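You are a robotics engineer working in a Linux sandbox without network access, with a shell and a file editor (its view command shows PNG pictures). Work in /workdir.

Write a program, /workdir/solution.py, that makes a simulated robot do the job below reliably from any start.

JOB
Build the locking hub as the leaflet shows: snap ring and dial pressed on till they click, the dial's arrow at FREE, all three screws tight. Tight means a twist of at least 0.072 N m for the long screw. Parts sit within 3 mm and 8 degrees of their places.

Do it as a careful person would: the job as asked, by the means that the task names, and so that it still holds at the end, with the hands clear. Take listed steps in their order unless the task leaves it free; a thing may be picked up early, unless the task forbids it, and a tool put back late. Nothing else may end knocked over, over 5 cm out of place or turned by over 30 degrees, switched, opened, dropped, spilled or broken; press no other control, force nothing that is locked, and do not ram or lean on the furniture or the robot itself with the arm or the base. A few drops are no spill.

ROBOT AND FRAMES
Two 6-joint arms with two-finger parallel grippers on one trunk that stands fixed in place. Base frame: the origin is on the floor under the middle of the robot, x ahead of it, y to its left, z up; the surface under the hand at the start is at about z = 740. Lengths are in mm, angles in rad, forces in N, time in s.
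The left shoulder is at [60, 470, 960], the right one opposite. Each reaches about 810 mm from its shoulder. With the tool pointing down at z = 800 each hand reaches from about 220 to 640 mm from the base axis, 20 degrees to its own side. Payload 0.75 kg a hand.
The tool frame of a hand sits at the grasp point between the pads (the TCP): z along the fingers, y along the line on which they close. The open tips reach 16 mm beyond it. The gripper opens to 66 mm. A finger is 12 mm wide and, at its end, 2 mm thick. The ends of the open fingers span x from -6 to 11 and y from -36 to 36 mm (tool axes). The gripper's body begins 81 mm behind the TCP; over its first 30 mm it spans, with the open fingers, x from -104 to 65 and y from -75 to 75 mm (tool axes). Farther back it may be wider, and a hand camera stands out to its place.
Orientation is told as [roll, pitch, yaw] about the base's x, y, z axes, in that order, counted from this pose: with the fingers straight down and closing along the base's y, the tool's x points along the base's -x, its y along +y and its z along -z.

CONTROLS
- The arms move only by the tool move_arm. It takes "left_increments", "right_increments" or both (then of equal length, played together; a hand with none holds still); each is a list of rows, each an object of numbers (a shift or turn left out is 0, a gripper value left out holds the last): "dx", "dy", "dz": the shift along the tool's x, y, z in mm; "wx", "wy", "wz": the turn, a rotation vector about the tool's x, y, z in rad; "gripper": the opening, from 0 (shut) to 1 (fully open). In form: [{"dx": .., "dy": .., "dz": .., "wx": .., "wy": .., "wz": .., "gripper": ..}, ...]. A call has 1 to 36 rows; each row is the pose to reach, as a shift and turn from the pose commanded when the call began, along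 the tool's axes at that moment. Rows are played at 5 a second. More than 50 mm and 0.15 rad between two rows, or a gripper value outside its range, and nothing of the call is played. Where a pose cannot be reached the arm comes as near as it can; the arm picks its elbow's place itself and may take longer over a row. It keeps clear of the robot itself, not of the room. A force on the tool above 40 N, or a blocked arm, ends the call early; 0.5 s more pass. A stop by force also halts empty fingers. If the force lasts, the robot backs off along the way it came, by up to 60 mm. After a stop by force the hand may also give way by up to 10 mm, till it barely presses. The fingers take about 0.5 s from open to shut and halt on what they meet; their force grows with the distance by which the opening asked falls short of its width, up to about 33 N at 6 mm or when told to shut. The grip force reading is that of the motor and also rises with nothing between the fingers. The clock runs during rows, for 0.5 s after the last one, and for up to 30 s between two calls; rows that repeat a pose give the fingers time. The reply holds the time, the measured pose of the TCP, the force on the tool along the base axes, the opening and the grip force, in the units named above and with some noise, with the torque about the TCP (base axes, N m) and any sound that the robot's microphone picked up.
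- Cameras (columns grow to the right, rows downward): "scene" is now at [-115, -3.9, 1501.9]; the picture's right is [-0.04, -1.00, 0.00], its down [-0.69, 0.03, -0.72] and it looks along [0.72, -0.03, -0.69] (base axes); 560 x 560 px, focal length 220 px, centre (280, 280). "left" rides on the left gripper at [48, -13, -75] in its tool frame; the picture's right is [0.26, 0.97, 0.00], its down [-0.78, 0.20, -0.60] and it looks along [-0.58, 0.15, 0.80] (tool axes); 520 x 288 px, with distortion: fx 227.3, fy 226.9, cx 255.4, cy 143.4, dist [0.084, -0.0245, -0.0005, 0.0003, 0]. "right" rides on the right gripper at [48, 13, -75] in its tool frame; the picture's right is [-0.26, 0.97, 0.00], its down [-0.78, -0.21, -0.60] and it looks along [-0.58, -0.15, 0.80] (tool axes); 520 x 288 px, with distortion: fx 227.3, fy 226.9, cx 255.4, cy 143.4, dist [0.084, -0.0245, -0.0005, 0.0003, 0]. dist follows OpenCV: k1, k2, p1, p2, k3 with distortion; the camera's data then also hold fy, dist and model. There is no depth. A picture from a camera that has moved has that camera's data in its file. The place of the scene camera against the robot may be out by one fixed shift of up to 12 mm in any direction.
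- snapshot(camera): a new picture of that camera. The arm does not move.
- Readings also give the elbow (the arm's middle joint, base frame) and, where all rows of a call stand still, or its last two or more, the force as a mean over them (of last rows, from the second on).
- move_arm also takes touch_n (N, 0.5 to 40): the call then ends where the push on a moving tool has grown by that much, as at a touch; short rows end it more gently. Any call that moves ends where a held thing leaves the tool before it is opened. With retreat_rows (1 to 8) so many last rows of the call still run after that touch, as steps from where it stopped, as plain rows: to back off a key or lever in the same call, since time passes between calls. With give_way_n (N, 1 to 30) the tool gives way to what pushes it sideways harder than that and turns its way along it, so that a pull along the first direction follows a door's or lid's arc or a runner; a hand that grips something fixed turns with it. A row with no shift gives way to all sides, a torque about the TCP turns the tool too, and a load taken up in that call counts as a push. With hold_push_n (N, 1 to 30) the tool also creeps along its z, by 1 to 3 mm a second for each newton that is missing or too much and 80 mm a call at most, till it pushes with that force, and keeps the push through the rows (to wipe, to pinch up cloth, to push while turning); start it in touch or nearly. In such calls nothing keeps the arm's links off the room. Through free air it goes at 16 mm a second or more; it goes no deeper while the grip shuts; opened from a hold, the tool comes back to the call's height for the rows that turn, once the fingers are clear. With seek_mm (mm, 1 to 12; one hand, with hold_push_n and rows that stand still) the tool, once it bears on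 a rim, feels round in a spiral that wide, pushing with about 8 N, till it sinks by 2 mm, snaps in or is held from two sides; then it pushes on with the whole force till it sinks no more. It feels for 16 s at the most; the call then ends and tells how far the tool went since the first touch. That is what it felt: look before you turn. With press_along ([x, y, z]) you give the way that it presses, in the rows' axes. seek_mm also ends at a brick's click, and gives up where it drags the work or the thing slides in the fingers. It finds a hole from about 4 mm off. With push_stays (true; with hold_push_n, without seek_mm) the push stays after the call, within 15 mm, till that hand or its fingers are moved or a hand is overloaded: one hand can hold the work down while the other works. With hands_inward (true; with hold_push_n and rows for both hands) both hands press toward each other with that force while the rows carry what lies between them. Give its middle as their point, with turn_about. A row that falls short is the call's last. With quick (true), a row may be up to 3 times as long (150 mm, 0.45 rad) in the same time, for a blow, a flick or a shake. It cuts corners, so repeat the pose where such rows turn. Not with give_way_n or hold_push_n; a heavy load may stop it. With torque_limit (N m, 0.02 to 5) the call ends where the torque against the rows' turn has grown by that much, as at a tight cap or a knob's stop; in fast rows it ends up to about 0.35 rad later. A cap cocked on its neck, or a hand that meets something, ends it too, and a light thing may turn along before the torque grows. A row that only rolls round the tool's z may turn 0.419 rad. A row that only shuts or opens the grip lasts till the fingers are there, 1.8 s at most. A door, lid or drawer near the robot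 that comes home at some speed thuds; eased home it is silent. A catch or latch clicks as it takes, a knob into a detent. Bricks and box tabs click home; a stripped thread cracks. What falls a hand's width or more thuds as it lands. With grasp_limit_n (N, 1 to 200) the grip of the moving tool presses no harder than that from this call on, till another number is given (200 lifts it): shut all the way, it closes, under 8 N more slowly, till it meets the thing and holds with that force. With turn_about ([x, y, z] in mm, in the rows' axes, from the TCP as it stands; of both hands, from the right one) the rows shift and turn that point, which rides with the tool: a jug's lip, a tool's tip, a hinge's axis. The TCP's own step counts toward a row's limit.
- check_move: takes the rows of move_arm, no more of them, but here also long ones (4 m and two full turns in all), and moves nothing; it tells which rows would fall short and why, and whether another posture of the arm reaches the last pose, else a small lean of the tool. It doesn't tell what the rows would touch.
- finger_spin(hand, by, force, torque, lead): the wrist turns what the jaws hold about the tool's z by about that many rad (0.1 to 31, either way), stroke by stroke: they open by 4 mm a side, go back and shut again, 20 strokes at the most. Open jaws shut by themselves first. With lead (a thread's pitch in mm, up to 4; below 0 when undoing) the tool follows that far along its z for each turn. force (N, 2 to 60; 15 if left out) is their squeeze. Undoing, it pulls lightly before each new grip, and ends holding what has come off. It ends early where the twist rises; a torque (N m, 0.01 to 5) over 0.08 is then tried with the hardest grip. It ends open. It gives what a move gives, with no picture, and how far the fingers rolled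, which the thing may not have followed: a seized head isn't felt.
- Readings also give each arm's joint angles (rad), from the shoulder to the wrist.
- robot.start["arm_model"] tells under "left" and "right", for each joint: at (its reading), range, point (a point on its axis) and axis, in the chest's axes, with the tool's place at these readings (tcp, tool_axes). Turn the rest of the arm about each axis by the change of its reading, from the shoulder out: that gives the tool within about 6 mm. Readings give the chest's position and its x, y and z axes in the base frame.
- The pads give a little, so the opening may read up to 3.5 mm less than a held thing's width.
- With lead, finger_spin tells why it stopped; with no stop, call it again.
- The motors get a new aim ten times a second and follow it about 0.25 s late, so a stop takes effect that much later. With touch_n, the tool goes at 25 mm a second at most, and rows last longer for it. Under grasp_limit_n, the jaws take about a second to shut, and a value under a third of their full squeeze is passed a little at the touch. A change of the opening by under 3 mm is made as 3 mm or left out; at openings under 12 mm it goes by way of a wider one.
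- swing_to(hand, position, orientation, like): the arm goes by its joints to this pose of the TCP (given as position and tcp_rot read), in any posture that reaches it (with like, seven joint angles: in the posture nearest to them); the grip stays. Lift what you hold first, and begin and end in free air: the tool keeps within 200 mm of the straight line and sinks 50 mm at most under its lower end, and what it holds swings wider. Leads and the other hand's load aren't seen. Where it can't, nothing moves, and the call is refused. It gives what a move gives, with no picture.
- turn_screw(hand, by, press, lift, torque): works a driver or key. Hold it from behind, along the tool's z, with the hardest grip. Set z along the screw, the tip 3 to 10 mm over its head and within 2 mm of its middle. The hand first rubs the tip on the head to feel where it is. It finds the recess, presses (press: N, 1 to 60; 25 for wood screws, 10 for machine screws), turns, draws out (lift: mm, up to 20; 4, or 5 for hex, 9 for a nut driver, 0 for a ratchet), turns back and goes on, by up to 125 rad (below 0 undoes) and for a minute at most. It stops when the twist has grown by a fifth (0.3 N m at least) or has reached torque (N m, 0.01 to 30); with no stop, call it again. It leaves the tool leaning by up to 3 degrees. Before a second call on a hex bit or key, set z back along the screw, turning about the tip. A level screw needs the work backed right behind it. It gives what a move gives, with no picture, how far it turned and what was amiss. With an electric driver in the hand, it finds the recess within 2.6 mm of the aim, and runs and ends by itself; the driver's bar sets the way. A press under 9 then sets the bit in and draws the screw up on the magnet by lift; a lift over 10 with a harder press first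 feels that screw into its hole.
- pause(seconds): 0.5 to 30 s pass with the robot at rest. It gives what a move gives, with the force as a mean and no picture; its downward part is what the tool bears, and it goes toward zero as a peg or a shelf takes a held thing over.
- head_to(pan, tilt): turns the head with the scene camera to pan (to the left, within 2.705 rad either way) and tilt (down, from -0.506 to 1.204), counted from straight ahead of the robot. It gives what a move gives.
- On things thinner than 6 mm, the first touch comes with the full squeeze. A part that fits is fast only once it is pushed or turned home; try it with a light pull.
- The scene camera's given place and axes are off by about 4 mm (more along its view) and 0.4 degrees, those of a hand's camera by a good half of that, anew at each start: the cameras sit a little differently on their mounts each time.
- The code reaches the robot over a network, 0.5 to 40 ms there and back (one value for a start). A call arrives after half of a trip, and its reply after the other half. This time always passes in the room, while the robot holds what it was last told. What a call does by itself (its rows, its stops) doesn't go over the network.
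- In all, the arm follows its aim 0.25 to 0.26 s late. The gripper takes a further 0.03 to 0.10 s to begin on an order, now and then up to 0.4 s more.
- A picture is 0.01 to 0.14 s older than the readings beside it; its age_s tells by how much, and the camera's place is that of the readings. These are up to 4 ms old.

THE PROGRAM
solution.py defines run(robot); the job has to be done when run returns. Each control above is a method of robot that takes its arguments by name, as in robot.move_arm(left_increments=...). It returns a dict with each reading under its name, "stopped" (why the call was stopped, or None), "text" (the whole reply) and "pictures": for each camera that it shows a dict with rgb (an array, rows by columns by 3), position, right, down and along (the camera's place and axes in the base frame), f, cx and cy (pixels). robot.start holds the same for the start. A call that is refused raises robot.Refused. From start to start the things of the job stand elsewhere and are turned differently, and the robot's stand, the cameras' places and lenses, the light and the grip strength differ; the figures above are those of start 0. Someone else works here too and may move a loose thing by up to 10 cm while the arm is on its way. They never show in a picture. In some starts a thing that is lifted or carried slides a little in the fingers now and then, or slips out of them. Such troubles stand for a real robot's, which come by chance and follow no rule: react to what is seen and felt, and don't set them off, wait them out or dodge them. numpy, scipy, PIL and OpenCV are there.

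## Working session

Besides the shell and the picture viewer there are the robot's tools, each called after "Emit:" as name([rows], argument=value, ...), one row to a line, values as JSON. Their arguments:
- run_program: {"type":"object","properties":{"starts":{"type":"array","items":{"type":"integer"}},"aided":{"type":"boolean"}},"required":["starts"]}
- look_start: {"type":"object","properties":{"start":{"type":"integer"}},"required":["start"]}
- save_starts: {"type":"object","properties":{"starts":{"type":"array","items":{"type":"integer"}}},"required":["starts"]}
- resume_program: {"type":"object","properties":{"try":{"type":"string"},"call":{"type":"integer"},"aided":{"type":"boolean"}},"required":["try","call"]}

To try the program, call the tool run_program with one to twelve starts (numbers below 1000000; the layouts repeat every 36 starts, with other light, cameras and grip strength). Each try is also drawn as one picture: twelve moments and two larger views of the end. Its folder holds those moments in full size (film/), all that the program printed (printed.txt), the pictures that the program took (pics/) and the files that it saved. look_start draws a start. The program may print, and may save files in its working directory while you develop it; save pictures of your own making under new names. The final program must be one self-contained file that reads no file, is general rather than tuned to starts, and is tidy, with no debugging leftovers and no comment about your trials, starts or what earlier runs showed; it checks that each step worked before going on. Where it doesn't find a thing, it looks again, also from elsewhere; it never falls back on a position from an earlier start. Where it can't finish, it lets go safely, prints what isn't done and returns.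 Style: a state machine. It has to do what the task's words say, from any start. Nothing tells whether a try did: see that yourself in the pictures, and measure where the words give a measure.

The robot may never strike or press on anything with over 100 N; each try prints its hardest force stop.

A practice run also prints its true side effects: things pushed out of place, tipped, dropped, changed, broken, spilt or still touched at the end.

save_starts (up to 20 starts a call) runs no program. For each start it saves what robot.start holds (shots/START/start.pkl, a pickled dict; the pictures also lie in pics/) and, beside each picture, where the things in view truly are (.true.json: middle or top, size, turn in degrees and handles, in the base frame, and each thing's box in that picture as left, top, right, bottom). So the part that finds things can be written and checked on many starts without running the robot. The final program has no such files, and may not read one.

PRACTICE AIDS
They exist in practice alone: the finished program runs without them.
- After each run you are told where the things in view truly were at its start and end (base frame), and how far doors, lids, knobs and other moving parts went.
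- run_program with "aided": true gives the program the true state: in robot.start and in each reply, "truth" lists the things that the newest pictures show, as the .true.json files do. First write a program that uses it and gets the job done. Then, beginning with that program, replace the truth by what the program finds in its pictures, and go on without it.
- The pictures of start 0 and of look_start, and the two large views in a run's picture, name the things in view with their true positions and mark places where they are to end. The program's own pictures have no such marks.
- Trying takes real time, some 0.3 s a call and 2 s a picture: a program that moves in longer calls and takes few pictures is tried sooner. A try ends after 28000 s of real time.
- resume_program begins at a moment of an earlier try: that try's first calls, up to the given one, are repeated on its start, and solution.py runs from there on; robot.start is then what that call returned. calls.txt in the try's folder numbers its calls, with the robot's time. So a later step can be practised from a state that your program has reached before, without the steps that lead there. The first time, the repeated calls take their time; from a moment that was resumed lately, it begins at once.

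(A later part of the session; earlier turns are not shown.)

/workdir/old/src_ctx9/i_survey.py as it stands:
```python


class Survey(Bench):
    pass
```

```bash
cd /workdir && cat src/d_camera.py src/d_fit.py
```

```text
# ---------------------------------------------------------------- pictures

LIGHT = np.array([1.0, 1.0, 1.0]) / 3
DARK = -LIGHT
RED = np.array([1.0, -0.5, -0.5])
GREEN = np.array([-0.5, 1.0, -0.5])
YELLOW = np.array([0.5, 0.5, -1.0])
BLUE = np.array([-1.0, 0.0, 1.0])
ANY = np.zeros(3)

FINGER = np.array([[8.3, 0.75, 18.2], [-1.5, 0.3, 17.0], [-23.6, 6.3, -45.0], [17.1, 19.1, -25.0]])
FINGER_HULLS = [
    np.vstack([FINGER, [[-34, 9, -75], [20.5, 26, -42], [18, 7, -36], [20, 34, -70]]]),
    np.array([[18, 7, -36], [25, 8, -46], [28, 9, -56], [27, 10, -66], [18, 26, -36], [25, 26, -46],
              [28, 27, -56], [27, 28, -66], [0, 10, -75], [0, 30, -75]], float)]
HAND_HULLS = [np.array([[x, y, z] for x in (-30, 30) for y in (-75, 75) for z in (-81, -110)], float),
              np.array([[x, y, z] for x, z in ((57, -68), (70, -85), (30, -100), (30, -60)) for y in (-27, 27)], float),
              np.array([[x, y, z] for x in (-104, -40) for y in (-30, 30) for z in (-81, -110)], float)]


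def nominal_mount(sign):
    """A hand camera's place in the tool frame, as drawn."""
    along = unit(np.array([-0.577, -0.1535 * sign, 0.802]))
    right = np.array([-0.2565 * sign, 0.9665, 0.0])
    right = unit(right - along * (right @ along))
    return pose([47.7, 12.6 * sign, -74.8], np.column_stack([right, np.cross(along, right), along]))


def on_fingers(points, width):
    """Points of one finger, put on both fingers at this opening."""
    return [(points + [0, width / 2, 0]) * [1, side, 1] for side in (1, -1)]


class Picture:
    """One picture with its lens, the camera's place, and the pixels that something near hides."""

    def __init__(self, data, place=None):
        self.rgb = data["rgb"].astype(np.float32)
        self.tones = 60 * np.log(self.rgb + 25)
        self.slopes = [ndimage.gaussian_filter(self.tones, (1.3, 1.3, 0), order) for order in ((0, 1, 0), (1, 0, 0))]
        self.focal = np.array([data["f"], data.get("fy", data["f"])])
        self.centre = np.array([data["cx"], data["cy"]])
        self.dist = np.asarray(data.get("dist", np.zeros(5)), float)
        self.blocked = np.zeros(self.rgb.shape[:2], np.uint8)
        if place is None:
            u, _, vt = np.linalg.svd(np.column_stack([data["right"], data["down"], data["along"]]))
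            place = pose(data["position"], u @ vt)
        self.pose = place

    def pixels(self, P):
        """Where points in the camera's frame are seen."""
        z = np.maximum(P[..., 2], 1.0)
        x, y = np.clip(P[..., 0] / z, -1.6, 1.6), np.clip(P[..., 1] / z, -1.6, 1.6)
        k1, k2, p1, p2, k3 = self.dist
        r = x * x + y * y
        g = 1 + np.minimum(r, 2.0) * (k1 + np.minimum(r, 2.0) * (k2 + r * k3))
        u = x * g + 2 * p1 * x * y + p2 * (r + 2 * x * x)
        v = y * g + p1 * (r + 2 * y * y) + 2 * p2 * x * y
        return np.stack([u, v], -1) * self.focal + self.centre

    def project(self, P):
        return self.pixels(apply(inv(self.pose), P))

    def rays(self, uv):
        K = np.array([[self.focal[0], 0, self.centre[0]], [0, self.focal[1], self.centre[1]], [0, 0, 1]])
        xy = cv2.undistortPoints(np.asarray(uv, float).reshape(-1, 1, 2), K, self.dist).reshape(-1, 2)
        return unit(np.c_[xy, np.ones(len(xy))]) @ self.pose[:3, :3].T

    def clear(self, uv):
        rows, cols = self.blocked.shape
        u, v = np.round(uv[..., 0]).astype(int), np.round(uv[..., 1]).astype(int)
        inside = (u > 2) & (u < cols - 3) & (v > 2) & (v < rows - 3)
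        return inside & (self.blocked[np.clip(v, 0, rows - 1), np.clip(u, 0, cols - 1)] == 0)

    def cover(self, points, margin=2):
        """Marks what the hull of these points hides."""
        a, b = np.triu_indices(len(points), 1)
        dense = np.vstack([points[a] + t * (points[b] - points[a]) for t in (0, 0.25, 0.5, 0.75, 1)])
        hull = cv2.convexHull(np.round(self.project(dense)).astype(np.int32))
        cv2.fillConvexPoly(self.blocked, hull, 1)
        cv2.polylines(self.blocked, [hull], True, 1, 2 * margin)


def sample(image, uv):
    uv = uv.astype(np.float32)
    return cv2.remap(image, uv[..., 0], uv[..., 1], cv2.INTER_LINEAR, borderMode=cv2.BORDER_REPLICATE)


# ---------------------------------------------------------------- shapes and their fitting
#
# An edge sample is a row of four vectors: its point, the direction of the edge, the direction that
# leads off the face that it bounds, and the tone by which that face stands out from what is beside it.

def polygon(radius, centre=(0, 0), n=None):
    """Corners that run anticlockwise round a circle and close on the first."""
    n = n or int(np.clip(2.6 * radius, 16, 110))
    angles = np.arange(n + 1) * 2 * np.pi / n
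    return np.c_[np.cos(angles), np.sin(angles)] * radius / np.cos(np.pi / n) + centre[:2]


def rounded_square(half, power=2.7):
    corners = unit(polygon(18.0))
    return corners * half / (abs(corners) ** power).sum(1, keepdims=True) ** (1 / power)


def rectangle(half_x, half_y, centre=(0, 0)):
    return np.array([[1, 1], [-1, 1], [-1, -1], [1, -1], [1, 1]]) * [half_x, half_y] + np.array(centre, float)


def segment(a, b, out, tone, n):
    a, b = np.array(a, float), np.array(b, float)
    t = (np.arange(n)[:, None] + 0.5) / n
    return np.c_[a + t * (b - a), np.tile(np.r_[unit(b - a), out, tone], (n, 1))]


def rim(corners, z, tone, step=2.0, hole=False):
    """Level edges through corners that run anticlockwise round a face, or round a hole in it."""
    corners = np.c_[np.array(corners, float), np.full(len(corners), z)]
    return np.vstack([segment(a, b, unit(np.cross(b - a, -UP if hole else UP)), tone, max(1, int(norm(b - a) / step)))
                      for a, b in zip(corners, corners[1:])])


def circle(radius, z, tone, centre=(0, 0), hole=False):
    return rim(polygon(radius, centre), z, tone, hole=hole)


def tube(outer, z0, z1, inner=0.0, centre=(0, 0)):
    return np.array([centre[0], centre[1], outer, inner, z0, z1], float)


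class Wall:
    """An upright wall round a convex solid or a bore. Which of its edges show depends on the eye."""

    def __init__(self, corners, z0, z1, tone, bevel=0.3, foot=True, top=True, brow=None, hole=False, step=2.0):
        self.corners, self.z0, self.z1, self.tone, self.hole, self.step = corners, z0, z1, tone, hole, step
        self.rims = []
        for wanted, z, way in ((foot, z0, -1), (top, z1, 1)):
            edges = rim(corners, z, tone, step, hole)
            edges[:, :3] -= bevel * (edges[:, 6:9] + way * UP)
            self.rims += [(edges, z, way)] * wanted
        if brow is not None:
            edges = rim(corners, z1, brow, step, hole)
            edges[:, :3] -= 2 * bevel * edges[:, 6:9]
            self.rims.append((edges, z1, -1))

    def outline(self, eye):
        found = [edges[(((eye - edges[:, :3]) * edges[:, 6:9]).sum(1) > 0) != ((eye[2] - z) * way > 0)]
                 for edges, z, way in self.rims]
        to = self.corners[:-1] - eye[:2]
        middle = to.mean(0)
        bearing = np.arctan2(to @ [-middle[1], middle[0]], to @ middle)
        if not self.hole and np.ptp(bearing) < 2.2:
            for k, side in ((bearing.argmax(), 1), (bearing.argmin(), -1)):
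                found.append(segment([*self.corners[k], self.z0 + 1], [*self.corners[k], self.z1 - 1],
                                     side * unit(np.cross(UP, [*to[k], 0])), self.tone,
                                     int(max(3, 1.5 * (self.z1 - self.z0) / self.step))))
        return found


class Shape:
    """A thing's fixed edges, its walls, and the tubes by which it hides what lies behind it."""

    def __init__(self, edges=(), walls=(), tubes=()):
        self.edges, self.walls, self.tubes = list(edges), list(walls), np.array(tubes).reshape(-1, 6)

    def outline(self, eye):
        edges = np.vstack([np.zeros((0, 12)), *self.edges, *(e for wall in self.walls for e in wall.outline(eye))])
        return edges[~self.hides(edges[:, :3], eye)]

    def hides(self, P, eye):
        """Which points cannot be seen from the eye."""
        x, y, outer, inner, z0, z1 = self.tubes.T
        ray = unit(eye - P)[:, :, None]
        climb = np.where(abs(ray[:, 2]) < 1e-6, 1e-6, ray[:, 2])
        first, last = np.sort([(z0 - P[:, 2:]) / climb, (z1 - P[:, 2:]) / climb], 0)
        first, u, v = np.maximum(first, 0.5), P[:, :1] - x, P[:, 1:2] - y
        nearest = np.clip(-(u * ray[:, 0] + v * ray[:, 1]) / (1.000001 - climb ** 2), first, last)
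        r = [np.hypot(u + t * ray[:, 0], v + t * ray[:, 1]) for t in (nearest, first, last)]
        return ((first < last) & (r[0] < outer) & (np.maximum(r[1], r[2]) > inner)).any(1)


class Thing:
    """A shape at a pose."""

    def __init__(self, shape, pose):
        self.shape, self.pose = shape, pose


def edges_in_view(shape, T, eye, others=()):
    """The edge samples of a shape at pose T that show past other shapes, each given with its pose."""
    edges = shape.outline(apply(inv(T), eye))
    for other, S in others:
        edges = edges[~other.hides(apply(inv(S) @ T, edges[:, :3]), apply(inv(S), eye))]
    return edges


def project_edges(picture, T, edges):
    """Edge samples in a picture, and the directions along and across them. T is in the camera's frame."""
    P = apply(T, edges[:, :3])
    uv = picture.pixels(P)
    along = unit(picture.pixels(P + 0.1 * edges[:, 3:6] @ T[:3, :3].T) - uv)
    across = np.c_[along[:, 1], -along[:, 0]]
    off_face = picture.pixels(P + 0.1 * edges[:, 6:9] @ T[:3, :3].T) - uv
    return uv, along, across * np.where((off_face * across).sum(1) < 0, -1, 1)[:, None]


def edge_strength(slope, edges):
    """How well slopes of tone (samples, places, channels) agree with what each edge sample expects."""
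    unsigned = np.sqrt((slope @ LIGHT) ** 2 + 0.6 * (slope @ BLUE) ** 2)
    return np.where(edges[:, 9:].any(1)[:, None], -np.einsum("nsc,nc->ns", slope, edges[:, 9:]), unsigned)


class Match:
    """The steps in tone that lie across a thing's edge samples in one picture."""

    def __init__(self, picture, T, edges, reach):
        uv, along, across = project_edges(picture, T, edges)
        steps = np.arange(-reach - 1.5, reach + 1.51, 0.5)
        line = uv[:, None] + steps[:, None] * across[:, None]
        profile = sum(sample(picture.tones, line + k * along[:, None]) for k in (-0.8, 0, 0.8)) / 3
        strength = edge_strength(2 * ndimage.gaussian_filter1d(profile, 1.2, axis=1, order=1, mode="nearest"), edges)
        middle = strength[:, 1:-1]
        peaks = (middle >= strength[:, :-2]) & (middle > strength[:, 2:]) & (middle > 1.5) & picture.clear(line[:, 1:-1])
        merit = np.where(peaks, np.sqrt(abs(middle)) * np.exp(-0.5 * (steps[1:-1] / (0.9 * reach)) ** 2), 0)
        rows, best = np.arange(len(uv)), merit.argmax(1) + 1
        before, peak, after = (strength[rows, best + k] for k in (-1, 0, 1))
        offset = steps[best] + 0.25 * (before - after) / np.minimum(before - 2 * peak + after, -1e-6)
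        seen = picture.clear(uv)
        found = seen & (merit.max(1) > 0)
        self.picture, self.seen, self.points, self.across = picture, int(seen.sum()), edges[found, :3], across[found]
        self.targets, self.weights = (uv + across * offset[:, None])[found], np.minimum(peak[found] / 7, 1)

    def weigh(self, T, scale):
        """What the match tells of a small motion of the thing, and where it pulls it."""
        P = apply(T, self.points)
        miss = ((self.targets - self.picture.pixels(P)) * self.across).sum(1)
        gain = self.across * self.picture.focal / P[:, 2:]
        push = np.c_[gain, -(gain * P[:, :2]).sum(1) / P[:, 2]] @ T[:3, :3]
        J = np.c_[push, np.cross(self.points, push)]
        trust = self.weights / (1 + (miss / scale) ** 2) ** 2
        self.merit = float((np.sqrt(self.weights) / (1 + miss ** 4)).sum())
        return J.T @ (J * trust[:, None]), J.T @ (trust * miss)


def doubt(sigmas, node=None, about=None):
    """The covariance of a pose from its doubts in mm and rad: along its own axes, or those of another frame."""
    A = np.eye(6) if node is None else adjoint(inv(node.pose) @ about)
    return A @ np.diag(np.square(sigmas)) @ A.T


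class Fit:
    """Fits things to pictures. Those things and cameras whose doubt is given move; the others stay.

    `riding` names the camera that a thing is carried with. `hiding` lists things that only hide the others.
    """

    def __init__(self, things, pictures, doubts, reaches=(5, 3, 2), starts=(), riding=(), hiding=()):
        self.poses = {node: node.pose for node in (*things, *pictures, *hiding)}
        self.poses.update(starts)
        self.slots = {node: slice(6 * k, 6 * k + 6) for k, node in enumerate(doubts)}
        for reach in reaches:
            views = [(picture, thing, self.visible(thing, picture, (*things, *hiding)))
                     for picture in pictures for thing in things]
            self.matches = {(picture, thing): Match(picture, self.between(picture, thing), edges, reach)
                            for picture, thing, edges in views if len(edges)}
            for k in range(4):
                self.settle(doubts, dict(riding), max(0.5, 0.35 * reach * 0.7 ** k))

    def between(self, a, b):
        return inv(self.poses[a]) @ self.poses[b]

    def visible(self, thing, picture, others):
        return edges_in_view(thing.shape, self.poses[thing], self.poses[picture][:3, 3],
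                             [(other.shape, self.poses[other]) for other in others if other is not thing])

    def settle(self, doubts, riding, scale):
        """One step toward the poses that agree best with the matches and with what was believed."""
        ties = [(*pair, *match.weigh(self.between(*pair), scale)) for pair, match in self.matches.items()]
        for node, covariance in doubts.items():
            carrier, information = riding.get(node), np.linalg.inv(covariance)
            believed = self.poses[carrier] @ inv(carrier.pose) @ node.pose if carrier else node.pose
            ties.append((carrier, node, information, -information @ untwist(inv(believed) @ self.poses[node])))
        self.information, total = np.zeros((6 * len(doubts),) * 2), np.zeros(6 * len(doubts))
        for a, b, information, pull in ties:
            A = np.zeros((6, len(total)))
            if a in self.slots:
                A[:, self.slots[a]] = -adjoint(self.between(b, a))
            if b in self.slots:
                A[:, self.slots[b]] = np.eye(6)
            self.information += A.T @ information @ A
            total += A.T @ pull
        step = np.linalg.solve(self.information, total)
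        for node, slot in self.slots.items():
            self.poses[node] = self.poses[node] @ twist(step[slot])

    def covariance(self, node):
        return np.linalg.inv(self.information)[self.slots[node], self.slots[node]]

    def score(self, *nodes):
        """The share of the edges in view that were found in their places: of all, of a thing, or in a picture."""
        matches = [match for pair, match in self.matches.items() if all(node in pair for node in nodes)]
        return sum(match.merit for match in matches) / max(sum(match.seen for match in matches), 20)


def agreement(shape, picture, T, shifts, hiding=()):
    """How well the outline of a shape at pose T lies on the picture's edges, for each of some shifts."""
    edges = edges_in_view(shape, T, picture.pose[:3, 3], [(other.shape, other.pose) for other in hiding])
    if not len(edges):
        return np.zeros(len(shifts))
    edges = edges[::1 + len(edges) * len(shifts) // 150000]
    across = project_edges(picture, inv(picture.pose) @ T, edges)[2]
    uv = picture.project(apply(T, edges[:, :3])[:, None] + shifts)
    slope = sum(sample(picture.slopes[k], uv) * across[:, k, None, None] for k in (0, 1))
    clear = picture.clear(uv)
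    return (np.clip(edge_strength(slope, edges) / 4, -0.3, 1) * clear).sum(0) / np.maximum(clear.sum(0), len(edges) / 2)


def peaks(shape, picture, guesses, span, count, hiding=()):
    """The likeliest poses of a shape among those that lie within `span` mm beside some guesses."""
    step = max(norm(guesses[0][:3, 3] - picture.pose[:3, 3]) / 150.0, span / 40.0)
    ticks = np.arange(-int(span / step), int(span / step) + 1) * step
    shifts, found = np.array([[x, y, 0.0] for x in ticks for y in ticks]), []
    for guess in guesses:
        value = agreement(shape, picture, guess, shifts, hiding).reshape(len(ticks), -1)
        found += [(value.flat[k], shifted(guess, shifts[k]))
                  for k in np.flatnonzero(value == ndimage.maximum_filter(value, 5))]
    return [T for _, T in sorted(found, key=lambda peak: -peak[0])[:count]]


def best_turns(shape, pictures, T, period, count=2):
    """The likeliest turns of a shape about its own axis."""
    turns = [T @ pose(R=rot_z(a)) for a in np.arange(0, period, 0.06)]
    merit = [sum(agreement(shape, picture, S, np.zeros((1, 3)))[0] for picture in pictures) for S in turns]
    best = np.flatnonzero(merit == ndimage.maximum_filter1d(merit, 5, mode="wrap"))
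    return [turns[k] for k in sorted(best, key=lambda k: -merit[k])[:count]]


def refine(shape, pictures, T, sigmas, reaches=(5, 3, 2), hiding=()):
    """The score and the pose of a shape that is fitted from a guess."""
    thing = Thing(shape, T)
    fit = Fit([thing], pictures, {thing: doubt(sigmas)}, reaches, hiding=hiding)
    return fit.score(), fit.poses[thing]


def spot(shape, pictures, guesses, span, sigmas, period=0.0, tries=3, hiding=()):
    """Finds a shape near one of some guesses, at any turn if its look repeats only after `period`."""
    starts = peaks(shape, pictures[-1], guesses, span, tries, hiding)
    if period:
        centred = [refine(shape, pictures, T, np.r_[sigmas[:5], 1e-3], (4, 2), hiding)[1] for T in starts]
        starts = [S for T in centred for S in best_turns(shape, pictures, T, period)]
    return max((refine(shape, pictures, T, sigmas, hiding=hiding) for T in starts), key=lambda found: found[0])


def fit_mount(data, sign, width):
    """A hand camera's true place on its hand, from the outline of the fingers."""
    near, far, back, outer = FINGER
    one = [(0.85 * near + 0.15 * far, 0.85 * far + 0.15 * near, [0, -1, 1], 8),
           (0.97 * far + 0.03 * back, back, [-1, -1, 0], 25), (0.95 * near + 0.05 * outer, outer, [1, 0, 0.3], 25)]
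    edges = [segment(*on_fingers(np.array([a, b]), width)[k], np.array(out) * [1, side, 1], DARK, n)
             for a, b, out, n in one for k, side in enumerate((1, -1))]
    fingers, picture = Thing(Shape(edges), inv(nominal_mount(sign))), Picture(data, np.eye(4))
    fits = [Fit([fingers], [picture], {fingers: doubt([3, 3, 3, 0.004, 0.004, 0.004])}, (8, 5, 3, 2),
                {fingers: fingers.pose @ pose(3.5 * (np.array(shift) - 1))}) for shift in np.ndindex(3, 3, 3)]
    best = max(fits, key=Fit.score)
    return best.score(), inv(best.poses[fingers])
```

```bash
cd /workdir && cat src/e_shapes.py src/f_plan.py src/i_survey.py
```

```text
# ---------------------------------------------------------------- the parts of the hub
#
# A part's frame lies in the middle of its underside, with its axes as the base's once it is fitted.
# The base's frame lies in the middle of the flange's top.

FLANGE = 770.0
BOLT_CIRCLE = 37.5
SCREW_PLACES = [polar(BOLT_CIRCLE, np.radians(a)) for a in (0, 130, -130)]
PIN_PLACES = [polar(BOLT_CIRCLE, np.radians(a)) for a in (45, -45)]
ARROW = [(1.55, -12.2), (1.55, 7.7), (4.5, 7.7), (0, 20.1), (-4.5, 7.7), (-1.55, 7.7), (-1.55, -12.2), (1.55, -12.2)]


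def holes(radius, z, places):
    return [circle(radius, z, LIGHT, place, hole=True) for place in places]


def tabs(inner, outer, half, z, tone, hole=False):
    """The outline of two lugs or keyways, to the left and to the right."""
    corners = np.array([(half, inner), (half, outer), (-half, outer), (-half, inner)])
    return [rim(side * corners, z, tone, 1.0, hole) for side in (1, -1)]


def between_tabs(edges):
    return edges[abs(edges[:, 0]) > 5.5]


def ring(outer, inner, height, tone, bevel):
    return Shape(walls=[Wall(polygon(outer), 0, height, tone, bevel),
                        Wall(polygon(inner), 0, height, tone + 0.5 * LIGHT, bevel, brow=LIGHT, hole=True)],
                 tubes=[tube(outer - 1, 0.5, height - 0.5, inner + 0.8)])


BASE = Shape([*holes(2.45, 0, SCREW_PLACES), *holes(4.05, 0, PIN_PLACES), circle(6.75, 33.1, ANY),
              *[circle(5.1, -18.2, LIGHT, corner) for corner in rectangle(46.35, 58.4)[:4]]],
             [Wall(rectangle(58.6, 70.75), -29, -22, DARK, 0.4, step=4.0),
              Wall(polygon(48.05), -22, 0, ANY, 0.0, foot=False, brow=ANY)],
             [tube(47.0, -22, -0.5), tube(9.5, 0, 24), tube(7.5, 0, 32)])
PIN = Shape(walls=[Wall(polygon(3.95), 0, 26, DARK, 0.7)], tubes=[tube(3.3, 0.8, 25.2)])
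WASHER = ring(19.0, 11.5, 4, YELLOW, 0.35)
GEAR = Shape([rim([polar(11.65, k * np.pi / 3 + np.pi / 6)[:2] for k in range(7)], 20, LIGHT, 1.5, hole=True)],
             [Wall(polygon(18.65), 0, 20, DARK, 0.5)], [tube(17.5, 0.6, 19.4, 12.5)])
SNAP_RING = ring(14.0, 8.45, 6, YELLOW, 0.3)
SPRING = Shape(walls=[Wall(polygon(24.35), 0.5, 26, BLUE, 0.0), Wall(polygon(20.4), 0.5, 26, BLUE, 0.0, hole=True)],
               tubes=[tube(23.5, 1, 25, 21.5)])
BODY = Shape([circle(44.9, 34, LIGHT), between_tabs(circle(30.1, 34, LIGHT, hole=True)), *holes(2.95, 34, SCREW_PLACES),
              *holes(3.95, 34, PIN_PLACES), *tabs(31.5, 35.05, 3.95, 34, LIGHT, hole=True)],
             [Wall(polygon(45.05), 0, 34, ANY, 0.5, top=False)], [tube(44.2, 0.6, 33.5, 30.8)])
CLUTCH = Shape(walls=[Wall(polygon(29.5), 0.8, 14, YELLOW, 0.0),
                      *[Wall(rectangle(3.6, 2.9, (0, y)), 0.8, 14, YELLOW, 0.0, step=1.5) for y in (-30.9, 30.9)]],
               tubes=[tube(28.9, 1.2, 13.6, 18), *[tube(2.8, 1.2, 13.6, centre=(0, y)) for y in (-30.5, 30.5)]])
CAM = Shape([circle(7.0, 25.6, ANY)],
            [Wall(polygon(27.0), 5.6, 14.3, LIGHT), Wall(polygon(6.9), 14.3, 25.6, ANY, foot=False, top=False)],
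            [tube(26.3, 6.1, 13.8), tube(6.3, 13, 25.1)])
COVER = Shape([circle(7.5, 20, ANY, hole=True), *holes(2.95, 20, SCREW_PLACES), circle(3.0, 20, GREEN, (0, 30.7)),
               circle(3.0, 20, RED, (0, -30.7))],
              [Wall(polygon(45.0), 0.6, 20, DARK, 0.05, brow=ANY)], [tube(44.2, 1.0, 19.5, 8.0)])
SCREW = Shape([circle(2.75, 64, LIGHT, hole=True)],
              [Wall(polygon(4.55, n=30), 60.5, 64, ANY, 0.65, step=1.0), Wall(polygon(2.5), 0, 60, ANY, top=False, step=3.0)],
              [tube(3.85, 60.7, 63.3)])
DIAL = Shape([rim(ARROW, 25, LIGHT, 1.3)],
             [Wall(polygon(26.5), 1.0, 8, RED), Wall(rectangle(6.15, 21.75), 8, 25, RED, 0.4, foot=False)],
             [tube(25.7, 1.5, 7.5), *[tube(5.7, 7, 24.3, centre=(0, y)) for y in np.linspace(-15.5, 15.5, 9)]])

DRIVER = Shape(walls=[Wall(polygon(2.95), 4, 43.5, ANY, foot=False, top=False),
                      Wall(rounded_square(13.1, 3.0), 43.5, 47.5, YELLOW, 0.8, top=False),
                      Wall(rounded_square(12.1, 3.0), 55.1, 57.6, 0.5 * DARK - YELLOW, 0.0, top=False),
                      Wall(rounded_square(16.3), 66.3, 88, DARK, foot=False, top=False),
                      Wall(rounded_square(16.3), 88, 90.1, YELLOW, 0.0, top=False),
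                      Wall(rounded_square(15.6), 90.9, 93, YELLOW, 0.0, foot=False)],
               tubes=[tube(11.2, 44, 66), tube(15.1, 66, 90.5), tube(2.3, 4, 43)])


class Part(Thing):
    """A loose part, how it is gripped, and where it goes. Its pose is where it was last seen.

    period: the turn after which it looks the same (0 if round). span: its width between the fingers.
    aside: how far from its axis the fingers close. low: how far above its underside the fingertips end.
    avoid: how far the fingers must keep round from its lugs or keyways. steep: the most lean that it is lifted with.
    mate: the shape that it is aimed by. play: how far off its mate's axis it may be when it is lowered.
    entry, free, seat: how high over the flange it meets its mate, is let go, and is at home.
    push: the most force that it is lowered with. force: the most that it is pressed home with, if it has to be.
    """

    def __init__(self, name, shape, radius, height, span, low, entry, free, seat, period=0.0, aside=0.0, avoid=0.0,
                 steep=1.0, place=(0, 0), mate=BASE, play=1.7, squeeze=200.0, spare=7.0, push=3.0, force=0.0):
        super().__init__(shape, None)
        self.name, self.radius, self.height, self.period, self.mate = name, radius, height, period, mate
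        self.span, self.low, self.aside, self.avoid, self.steep, self.squeeze = span, low, aside, avoid, steep, squeeze
        self.entry, self.free, self.seat, self.play, self.push, self.force = entry, free, seat, play, push, force
        self.opening = min(span + 2 * spare, OPENING)
        self.home = pose([place[0], place[1], seat])
        self.pressed = False

    def hull(self, T):
        return apply(T, [polar(self.radius, a, z) for a in np.arange(12) * np.pi / 6 for z in (0, self.height)])


class Screw(Part):
    """owed: the turning that the fingers still have to give it. untried: the turns that its recess may have."""

    TURNS = np.arange(18) * np.pi / 36

    def __init__(self, place):
        super().__init__("long screw", SCREW, 4.6, 64, 9.2, 57.5, 54, 4, -6, place=place, mate=COVER, push=6.0)
        self.owed, self.untried, self.tight = 15 * np.pi, np.ones(18, bool), False

    def tried_by(self, first, sweep):
        """The turns of the recess at which a driver takes hold and still has room to twist, as it sweeps clockwise."""
        return (first - self.TURNS) % (np.pi / 2) < sweep - 0.4


def list_parts():
    """The parts in the leaflet's order."""
    return [*[Part("dowel pin", PIN, 4, 26, 8, 15, 0, -8, -11, place=place, play=1.3, push=13.0, force=30.0)
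              for place in PIN_PLACES],
            Part("bronze thrust washer", WASHER, 19, 4, 38, -2.5, 24, 5, 0),
            Part("drive gear", GEAR, 19, 20, 38, 8, 33, 6, 4, period=np.pi / 3, push=6.0),
            Part("snap ring", SNAP_RING, 14, 6, 28, -0.5, 33, 27.5, 25, force=36.0),
            Part("return spring", SPRING, 24.5, 26, 49, 15, 26, 2, 0, play=4.0, squeeze=12.0),
            Part("hub body", BODY, 45, 34, 15, 22, 15, 5, 0, period=2 * np.pi, aside=37.2, avoid=0.45),
            Part("clutch ring", CLUTCH, 33.5, 14, 59, 7.5, 34, 28.5, 26, period=np.pi, avoid=0.45),
            Part("nylon cam", CAM, 27, 26, 14, 16, 40, 36, 35),
            Part("hub cover", COVER, 45, 20, 40.5, 13, 49, 49, 34, period=2 * np.pi, aside=25.0, steep=0.36, spare=3.0,
                 mate=CAM, play=0.9),
            *map(Screw, SCREW_PLACES),
            Part("hub dial", DIAL, 26.5, 25, 53, 2.5, 61, 57, 54, period=2 * np.pi, mate=CAM, spare=6.0, force=36.0)]


def make_driver():
    return Part("stubby screwdriver", DRIVER, 18, 95, 34, 68, 58, 56, 56, period=np.pi / 2)


# ---------------------------------------------------------------- room and grips

HEADINGS = np.radians(np.arange(0, 360, 10))
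LEANS = np.array([0.0, 0.1, 0.2, 0.28, 0.35, 0.42, 0.48, 0.54, 0.6, 0.66, 0.72, 0.78, 0.86, 0.94])
SWING_STEP = 0.06

# Points on the hand, each with the room that it needs.
FINGER_POINTS = np.array([[x, y, 17.6 - s, 0.5 + 0.06 * s] for s in (0, 4, 9, 15, 23, 33, 45, 60, 80)
                          for x in np.linspace(-1.5 - 0.36 * s, 8.3 + 0.2 * s, 3)
                          for y in (0.09 * s, min(2 + 0.4 * s, 24.0))])
BODY_POINTS = np.array([[x, y, -81, 5] for x in (-30, 0, 30) for y in np.arange(-75, 76, 15)]
                       + [[x, y, z, 4] for x, z in ((57, -68), (70, -85)) for y in (-27, -13, 0, 13, 27)]
                       + [[x, y, -81, 5] for x in (-104, -80, -55) for y in (-30, 0, 30)], float)
WRIST_POINTS = np.array([[0, 0, z, 42.0] for z in (-130, -165, -200)])
SIGHT_LINE = np.array([[48 - 45 * t, y * (1 - t), -75 + 89 * t, 2.0] for t in np.arange(0.15, 0.8, 0.08) for y in (-13, 13)])
PAD = np.array([[x, 0, 18.2 - 0.122 * (8.3 - x) - s] for s in np.arange(0, 9, 0.5)
                for x in np.linspace(-1.5 - 0.36 * s, 8.3 + 0.2 * s, 21)])


def hand_points(opening):
    fingers = [np.c_[points, FINGER_POINTS[:, 3]] for points in on_fingers(FINGER_POINTS[:, :3], opening)]
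    return np.vstack([*fingers, BODY_POINTS])


def bulk(arm, opening=0.0):
    """Points on a hand, on its wrist and on what it holds, each with the room that it needs."""
    points = [hand_points(max(arm.width, opening)), WRIST_POINTS]
    if arm.held:
        hull = arm.held.part.hull(arm.held.pose)
        points.append(np.c_[np.vstack([hull, (hull[::2] + hull[1::2]) / 2]), np.full(36, 2.0)])
    return np.vstack(points)


def apart(T, points, other):
    """The room that is left between a hand at poses T and the other hand."""
    P, others = carry(T, points), bulk(other)
    room = (cdist(P.reshape(-1, 3), apply(other.tool, others[:, :3])) - others[:, 3]).min(1)
    return (room.reshape(P.shape[:-1]) - points[:, 3]).min(-1)


def block(T, top, radius=0.0, half=(0, 0)):
    """Something that stands on the table: a box with rounded corners, or a cylinder."""
    return np.array([T[0, 3], T[1, 3], yaw_of(T), half[0], half[1], radius, top])


def gaps(P, blocks):
    """The distances from points to blocks; below zero inside."""
    x, y, yaw, half_x, half_y, radius, top = np.array(blocks).T
    dx, dy = P[..., :1] - x, P[..., 1:2] - y
    u = abs(dx * np.cos(yaw) + dy * np.sin(yaw)) - half_x
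    v = abs(dy * np.cos(yaw) - dx * np.sin(yaw)) - half_y
    side = np.hypot(np.maximum(u, 0), np.maximum(v, 0)) + np.minimum(np.maximum(u, v), 0) - radius
    over = P[..., 2:3] - top
    return np.hypot(np.maximum(side, 0), np.maximum(over, 0)) + np.minimum(np.maximum(side, over), 0)


def clearance(T, points, blocks):
    """The room that is left round the hand at poses T."""
    blocks = np.array(blocks)
    near = gaps(T[..., :3, 3].reshape(-1, 3), blocks).min(0)
    return (gaps(carry(T, points), blocks[near <= max(160.0, near.min())]).min(-1) - points[:, 3]).min(-1)


def grip_pose(part, heading, lean, side=1):
    """The tool's pose in a part's frame, with the lowest few millimetres of the pads on the part's sides."""
    pad = PAD @ tool_axes(0, lean).T
    lowest = pad[:, 2].min()
    middle = pad[pad[:, 2] < lowest + 4.0, 0].mean()
    return pose(rot_z(heading) @ [-middle, side * part.aside, part.low - lowest], tool_axes(heading, lean))


def swing(arm, T, grip):
    """The tool's poses as it turns clockwise about an upright part that it holds with this grip."""
    start = arm.azimuth(T[:3, 3]) - heading_of(T @ grip)
    return np.array([T @ pose(R=rot_z(start + turn)) for turn in np.arange(2.4, -2.4, -SWING_STEP)]) @ grip


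def all_grips(part):
    """A part's grips, by heading and then by side and lean, what each is worth in itself, and which can lift it."""
    sides = (1, -1) if part.aside else (1,)
    grips = np.array([[grip_pose(part, heading, lean, side) for side in sides for lean in LEANS] for heading in HEADINGS])
    allowed = np.where(abs(wrap(HEADINGS, np.pi)) >= part.avoid, 0.0, -9.0)
    leans = np.tile(LEANS, len(sides))
    return grips, allowed[:, None] - 0.5 * np.minimum(leans / part.steep, 1) ** 2, leans <= part.steep


def ease(arm, T, lift, points, blocks, close=()):
    """How comfortable working poses are, from 0 up to 2, or -1 where they will not do.

    The hand has to reach `lift` mm higher too. It should have room to `blocks`, and a clear view past them,
    and must not touch those in `close`.
    """
    slack = np.minimum(arm.slack(T), arm.slack(shifted(T, UP * lift)) + 3.0)
    value, reached = np.full(slack.shape, -1.0), slack >= 0
    if reached.any():
        T = T[reached]
        room = np.where(clearance(T, points, close) < 0, -1.0, clearance(T, points, blocks))
        comfort = np.sqrt(np.clip(slack[reached] / 28.0, 0, 1)) + np.sqrt(np.clip(room / 10.0, 0, 1))
        value[reached] = np.where(room < 0, -1.0, comfort * np.where(clearance(T, SIGHT_LINE, blocks) < 0, 0.6, 1.0))
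    return value


def longest_arc(arm, poses, points, blocks):
    """The longest run of these poses that an arm can pass through."""
    runs, count = ndimage.label((arm.slack(poses) > 4) & (clearance(poses, points, blocks) > 0))
    return max([poses[runs == k + 1] for k in range(count)], key=len, default=poses[:0])


class Clutter(Thing):
    """Blocks, as something that hides other things in a picture."""

    def __init__(self, blocks):
        super().__init__(self, np.eye(4))
        self.blocks = np.array(blocks)

    def hides(self, P, eye):
        near = self.blocks[gaps(P.mean(0), self.blocks) < 140] if len(P) else []
        if not len(near):
            return np.zeros(len(P), bool)
        return gaps(P[:, None] + unit(eye - P)[:, None] * np.arange(1.4, 9.0, 0.6)[:, None] ** 2, near).min((1, 2)) < -1


def viewpoints(arm, target, distance, blocks, leans=(0.0, 0.15, 0.3, 0.45, 0.6, 0.75)):
    """Poses from which the hand's camera sees a point just beyond the open fingers, with their headings."""
    sight = unit(np.array([-17.0, 0.0, 50.0]) - arm.mount[:3, 3])
    points, views = hand_points(OPENING), []
    for lean in leans:
        for turn in np.arange(-1.2, 1.21, 0.2):
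            R = tool_axes(arm.azimuth(target) + turn, lean)
            T = pose(target - R @ (arm.mount[:3, 3] + distance * sight), R)
            if arm.slack(T) > 6 and clearance(T, points, blocks) > 12:
                views.append((turn, lean, T))
    return views


def watch_pose(arm, R, target, distance, blocks):
    """The pose with these axes from which the camera sees a point between the fingers, backed off till there is room."""
    sight = unit(np.array([10.0, 0.0, 52.0]) - arm.mount[:3, 3])
    T, points = pose(target - R @ (arm.mount[:3, 3] + distance * sight), R), hand_points(OPENING)
    for _ in range(30):
        if clearance(T, points, blocks) > 8:
            break
        T = shifted(T, UP * 2 - 2 * R[:, 2])
    return arm.raised(T, 0)


# ---------------------------------------------------------------- finding things

HEAD_ROOM = block(pose([500, 0, 0]), 840.0, half=(900, 900))
GAUGE_VIEWS = [(0.0, 0.0, 210), (-0.8, 0.3, 210), (0.8, 0.3, 210), (0.0, 0.45, 300)]
OVERLOOKS = [(220, 400), (360, 400), (500, 400), (500, 130), (360, 130), (220, 130)]
CELL = 3.0
GRID = np.stack(np.meshgrid(np.arange(170, 900, CELL), np.arange(-760, 760, CELL), TABLE, indexing="ij"), -1)[:, :, 0]


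def view_worth(picture, P):
    """How well a picture shows these points: best from near and from above, and not at all if they are hidden."""
    ray = picture.pose[:3, 3] - P
    distance = np.linalg.norm(ray, axis=-1)
    return picture.clear(picture.project(P)) * (ray[..., 2] / distance) * (300.0 / distance) ** 2


def footprint(mask, half, turns):
    """The pose of the rectangle on the table that a mask over the grid fills best, with none of it round about."""
    ticks = np.arange(-int(norm(half) / CELL) - 5, int(norm(half) / CELL) + 6) * CELL
    P, found = np.stack(np.meshgrid(ticks, ticks, -1e3, indexing="ij"), -1)[:, :, 0], []
    for turn in turns:
        depth = gaps(P, [block(pose(R=rot_z(turn)), 0.0, half=half)])[..., 0]
        inside, outside = (depth > -25) & (depth < -2), (depth > 2) & (depth < 12)
        value = cv2.filter2D(mask.astype(np.float32), -1, inside / inside.sum() - outside / outside.sum())
        found.append((-value.max(), pose(GRID.reshape(-1, 3)[value.argmax()], rot_z(turn))))
    return ranked(found)[0]


class Survey(Bench):
    """Finds the base, the parts and what they stand on, in pictures from the hands' cameras."""

    def overlook(self, arm, x, y):
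        """A picture from high over a place on the arm's side of the table."""
        self.use(arm)
        self.travel(arm, arm.leant(pose([x, -arm.sign * y, 965], tool_axes(0.25 * arm.sign, 0)), arm.mount[:3, 3]), OPENING)
        return arm.look(arm.partner)

    def find_base(self):
        """Looks for the base from over the table, from one place after another."""
        for (x, y), arm in product(OVERLOOKS[::-1], self.arms):
            picture = self.overlook(arm, x, y)
            guesses = [pose([x + 210, -arm.sign * (y - 110), FLANGE], rot_z(turn)) for turn in (0, 0.09, -0.09)]
            score, found = spot(BASE, [picture], guesses, 160, [15, 15, 15, 0.07, 0.07, 0.1], tries=10)
            say('base pic', picture.index, 'score %.2f' % score, untwist(found) * DEG)
            note_pose(picture, BASE, found)
            if score > SEEN:
                self.base.pose = pose([*found[:2, 3], FLANGE], rot_z(yaw_of(found)))
                return arm
        raise Trouble("the base is not found")

    def gauge(self, arm):
        """Measures an arm's errors by looking at the base from several sides."""
        self.use(arm)
        for wish in GAUGE_VIEWS:
            known = any(hand is arm for hand, *_ in self.sightings)
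            views = [(abs(np.array([turn, lean, distance]) - wish) @ [1, 2, 0.012], T) for distance in range(180, 331, 30)
                     for turn, lean, T in viewpoints(arm, self.base.pose[:3, 3], distance, self.blocks())]
            self.travel(arm, ranked(views), OPENING)
            span, sigmas = (16, [6, 6, 6, 0.04, 0.04, 0.04]) if known else (60, [20, 20, 15, 0.08, 0.08, 0.1])
            self.locate(arm, arm.look(), arm.q, span, sigmas)
            self.calibrate(base_doubt=25.0)
        if sum(hand is arm for hand, *_ in self.sightings) < 3:
            raise Trouble("the base is not seen well")

    def colours(self, pictures):
        """Marks in each picture what is not the table's top, and tells for the grid what is bare and what is wood."""
        round_base = GRID[abs(np.linalg.norm(GRID - self.base.pose[:3, 3], axis=-1) - 190) < 90][None, ::7]
        worth, bare, wood = (np.zeros((len(pictures), *GRID.shape[:2])) for _ in range(3))
        for k, picture in enumerate(pictures):
            usual = np.median(np.vstack([sample(other.tones, other.project(round_base))[view_worth(other, round_base) > 0.2]
                                         for other in pictures if other.side == picture.side]), 0)
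            change = ndimage.gaussian_filter(picture.tones, (0.8, 0.8, 0)) - usual
            light = change @ LIGHT
            alike = np.linalg.norm(change - light[..., None], axis=-1) < 7.0
            picture.odd = ~alike | (abs(light - np.median(np.append(light[alike], 0))) > 30.0)
            uv, worth[k] = picture.project(GRID), view_worth(picture, GRID)
            bare[k], wood[k] = sample(1.0 * ~picture.odd, uv), sample(1.0 * (change @ BLUE < -32.0), uv)
        good = worth > np.maximum(0.5 * worth.max(0), 0.08)
        return (good * bare).max(0) > 0.5, (good * wood).sum(0) > 0.7 * good.sum(0)
```

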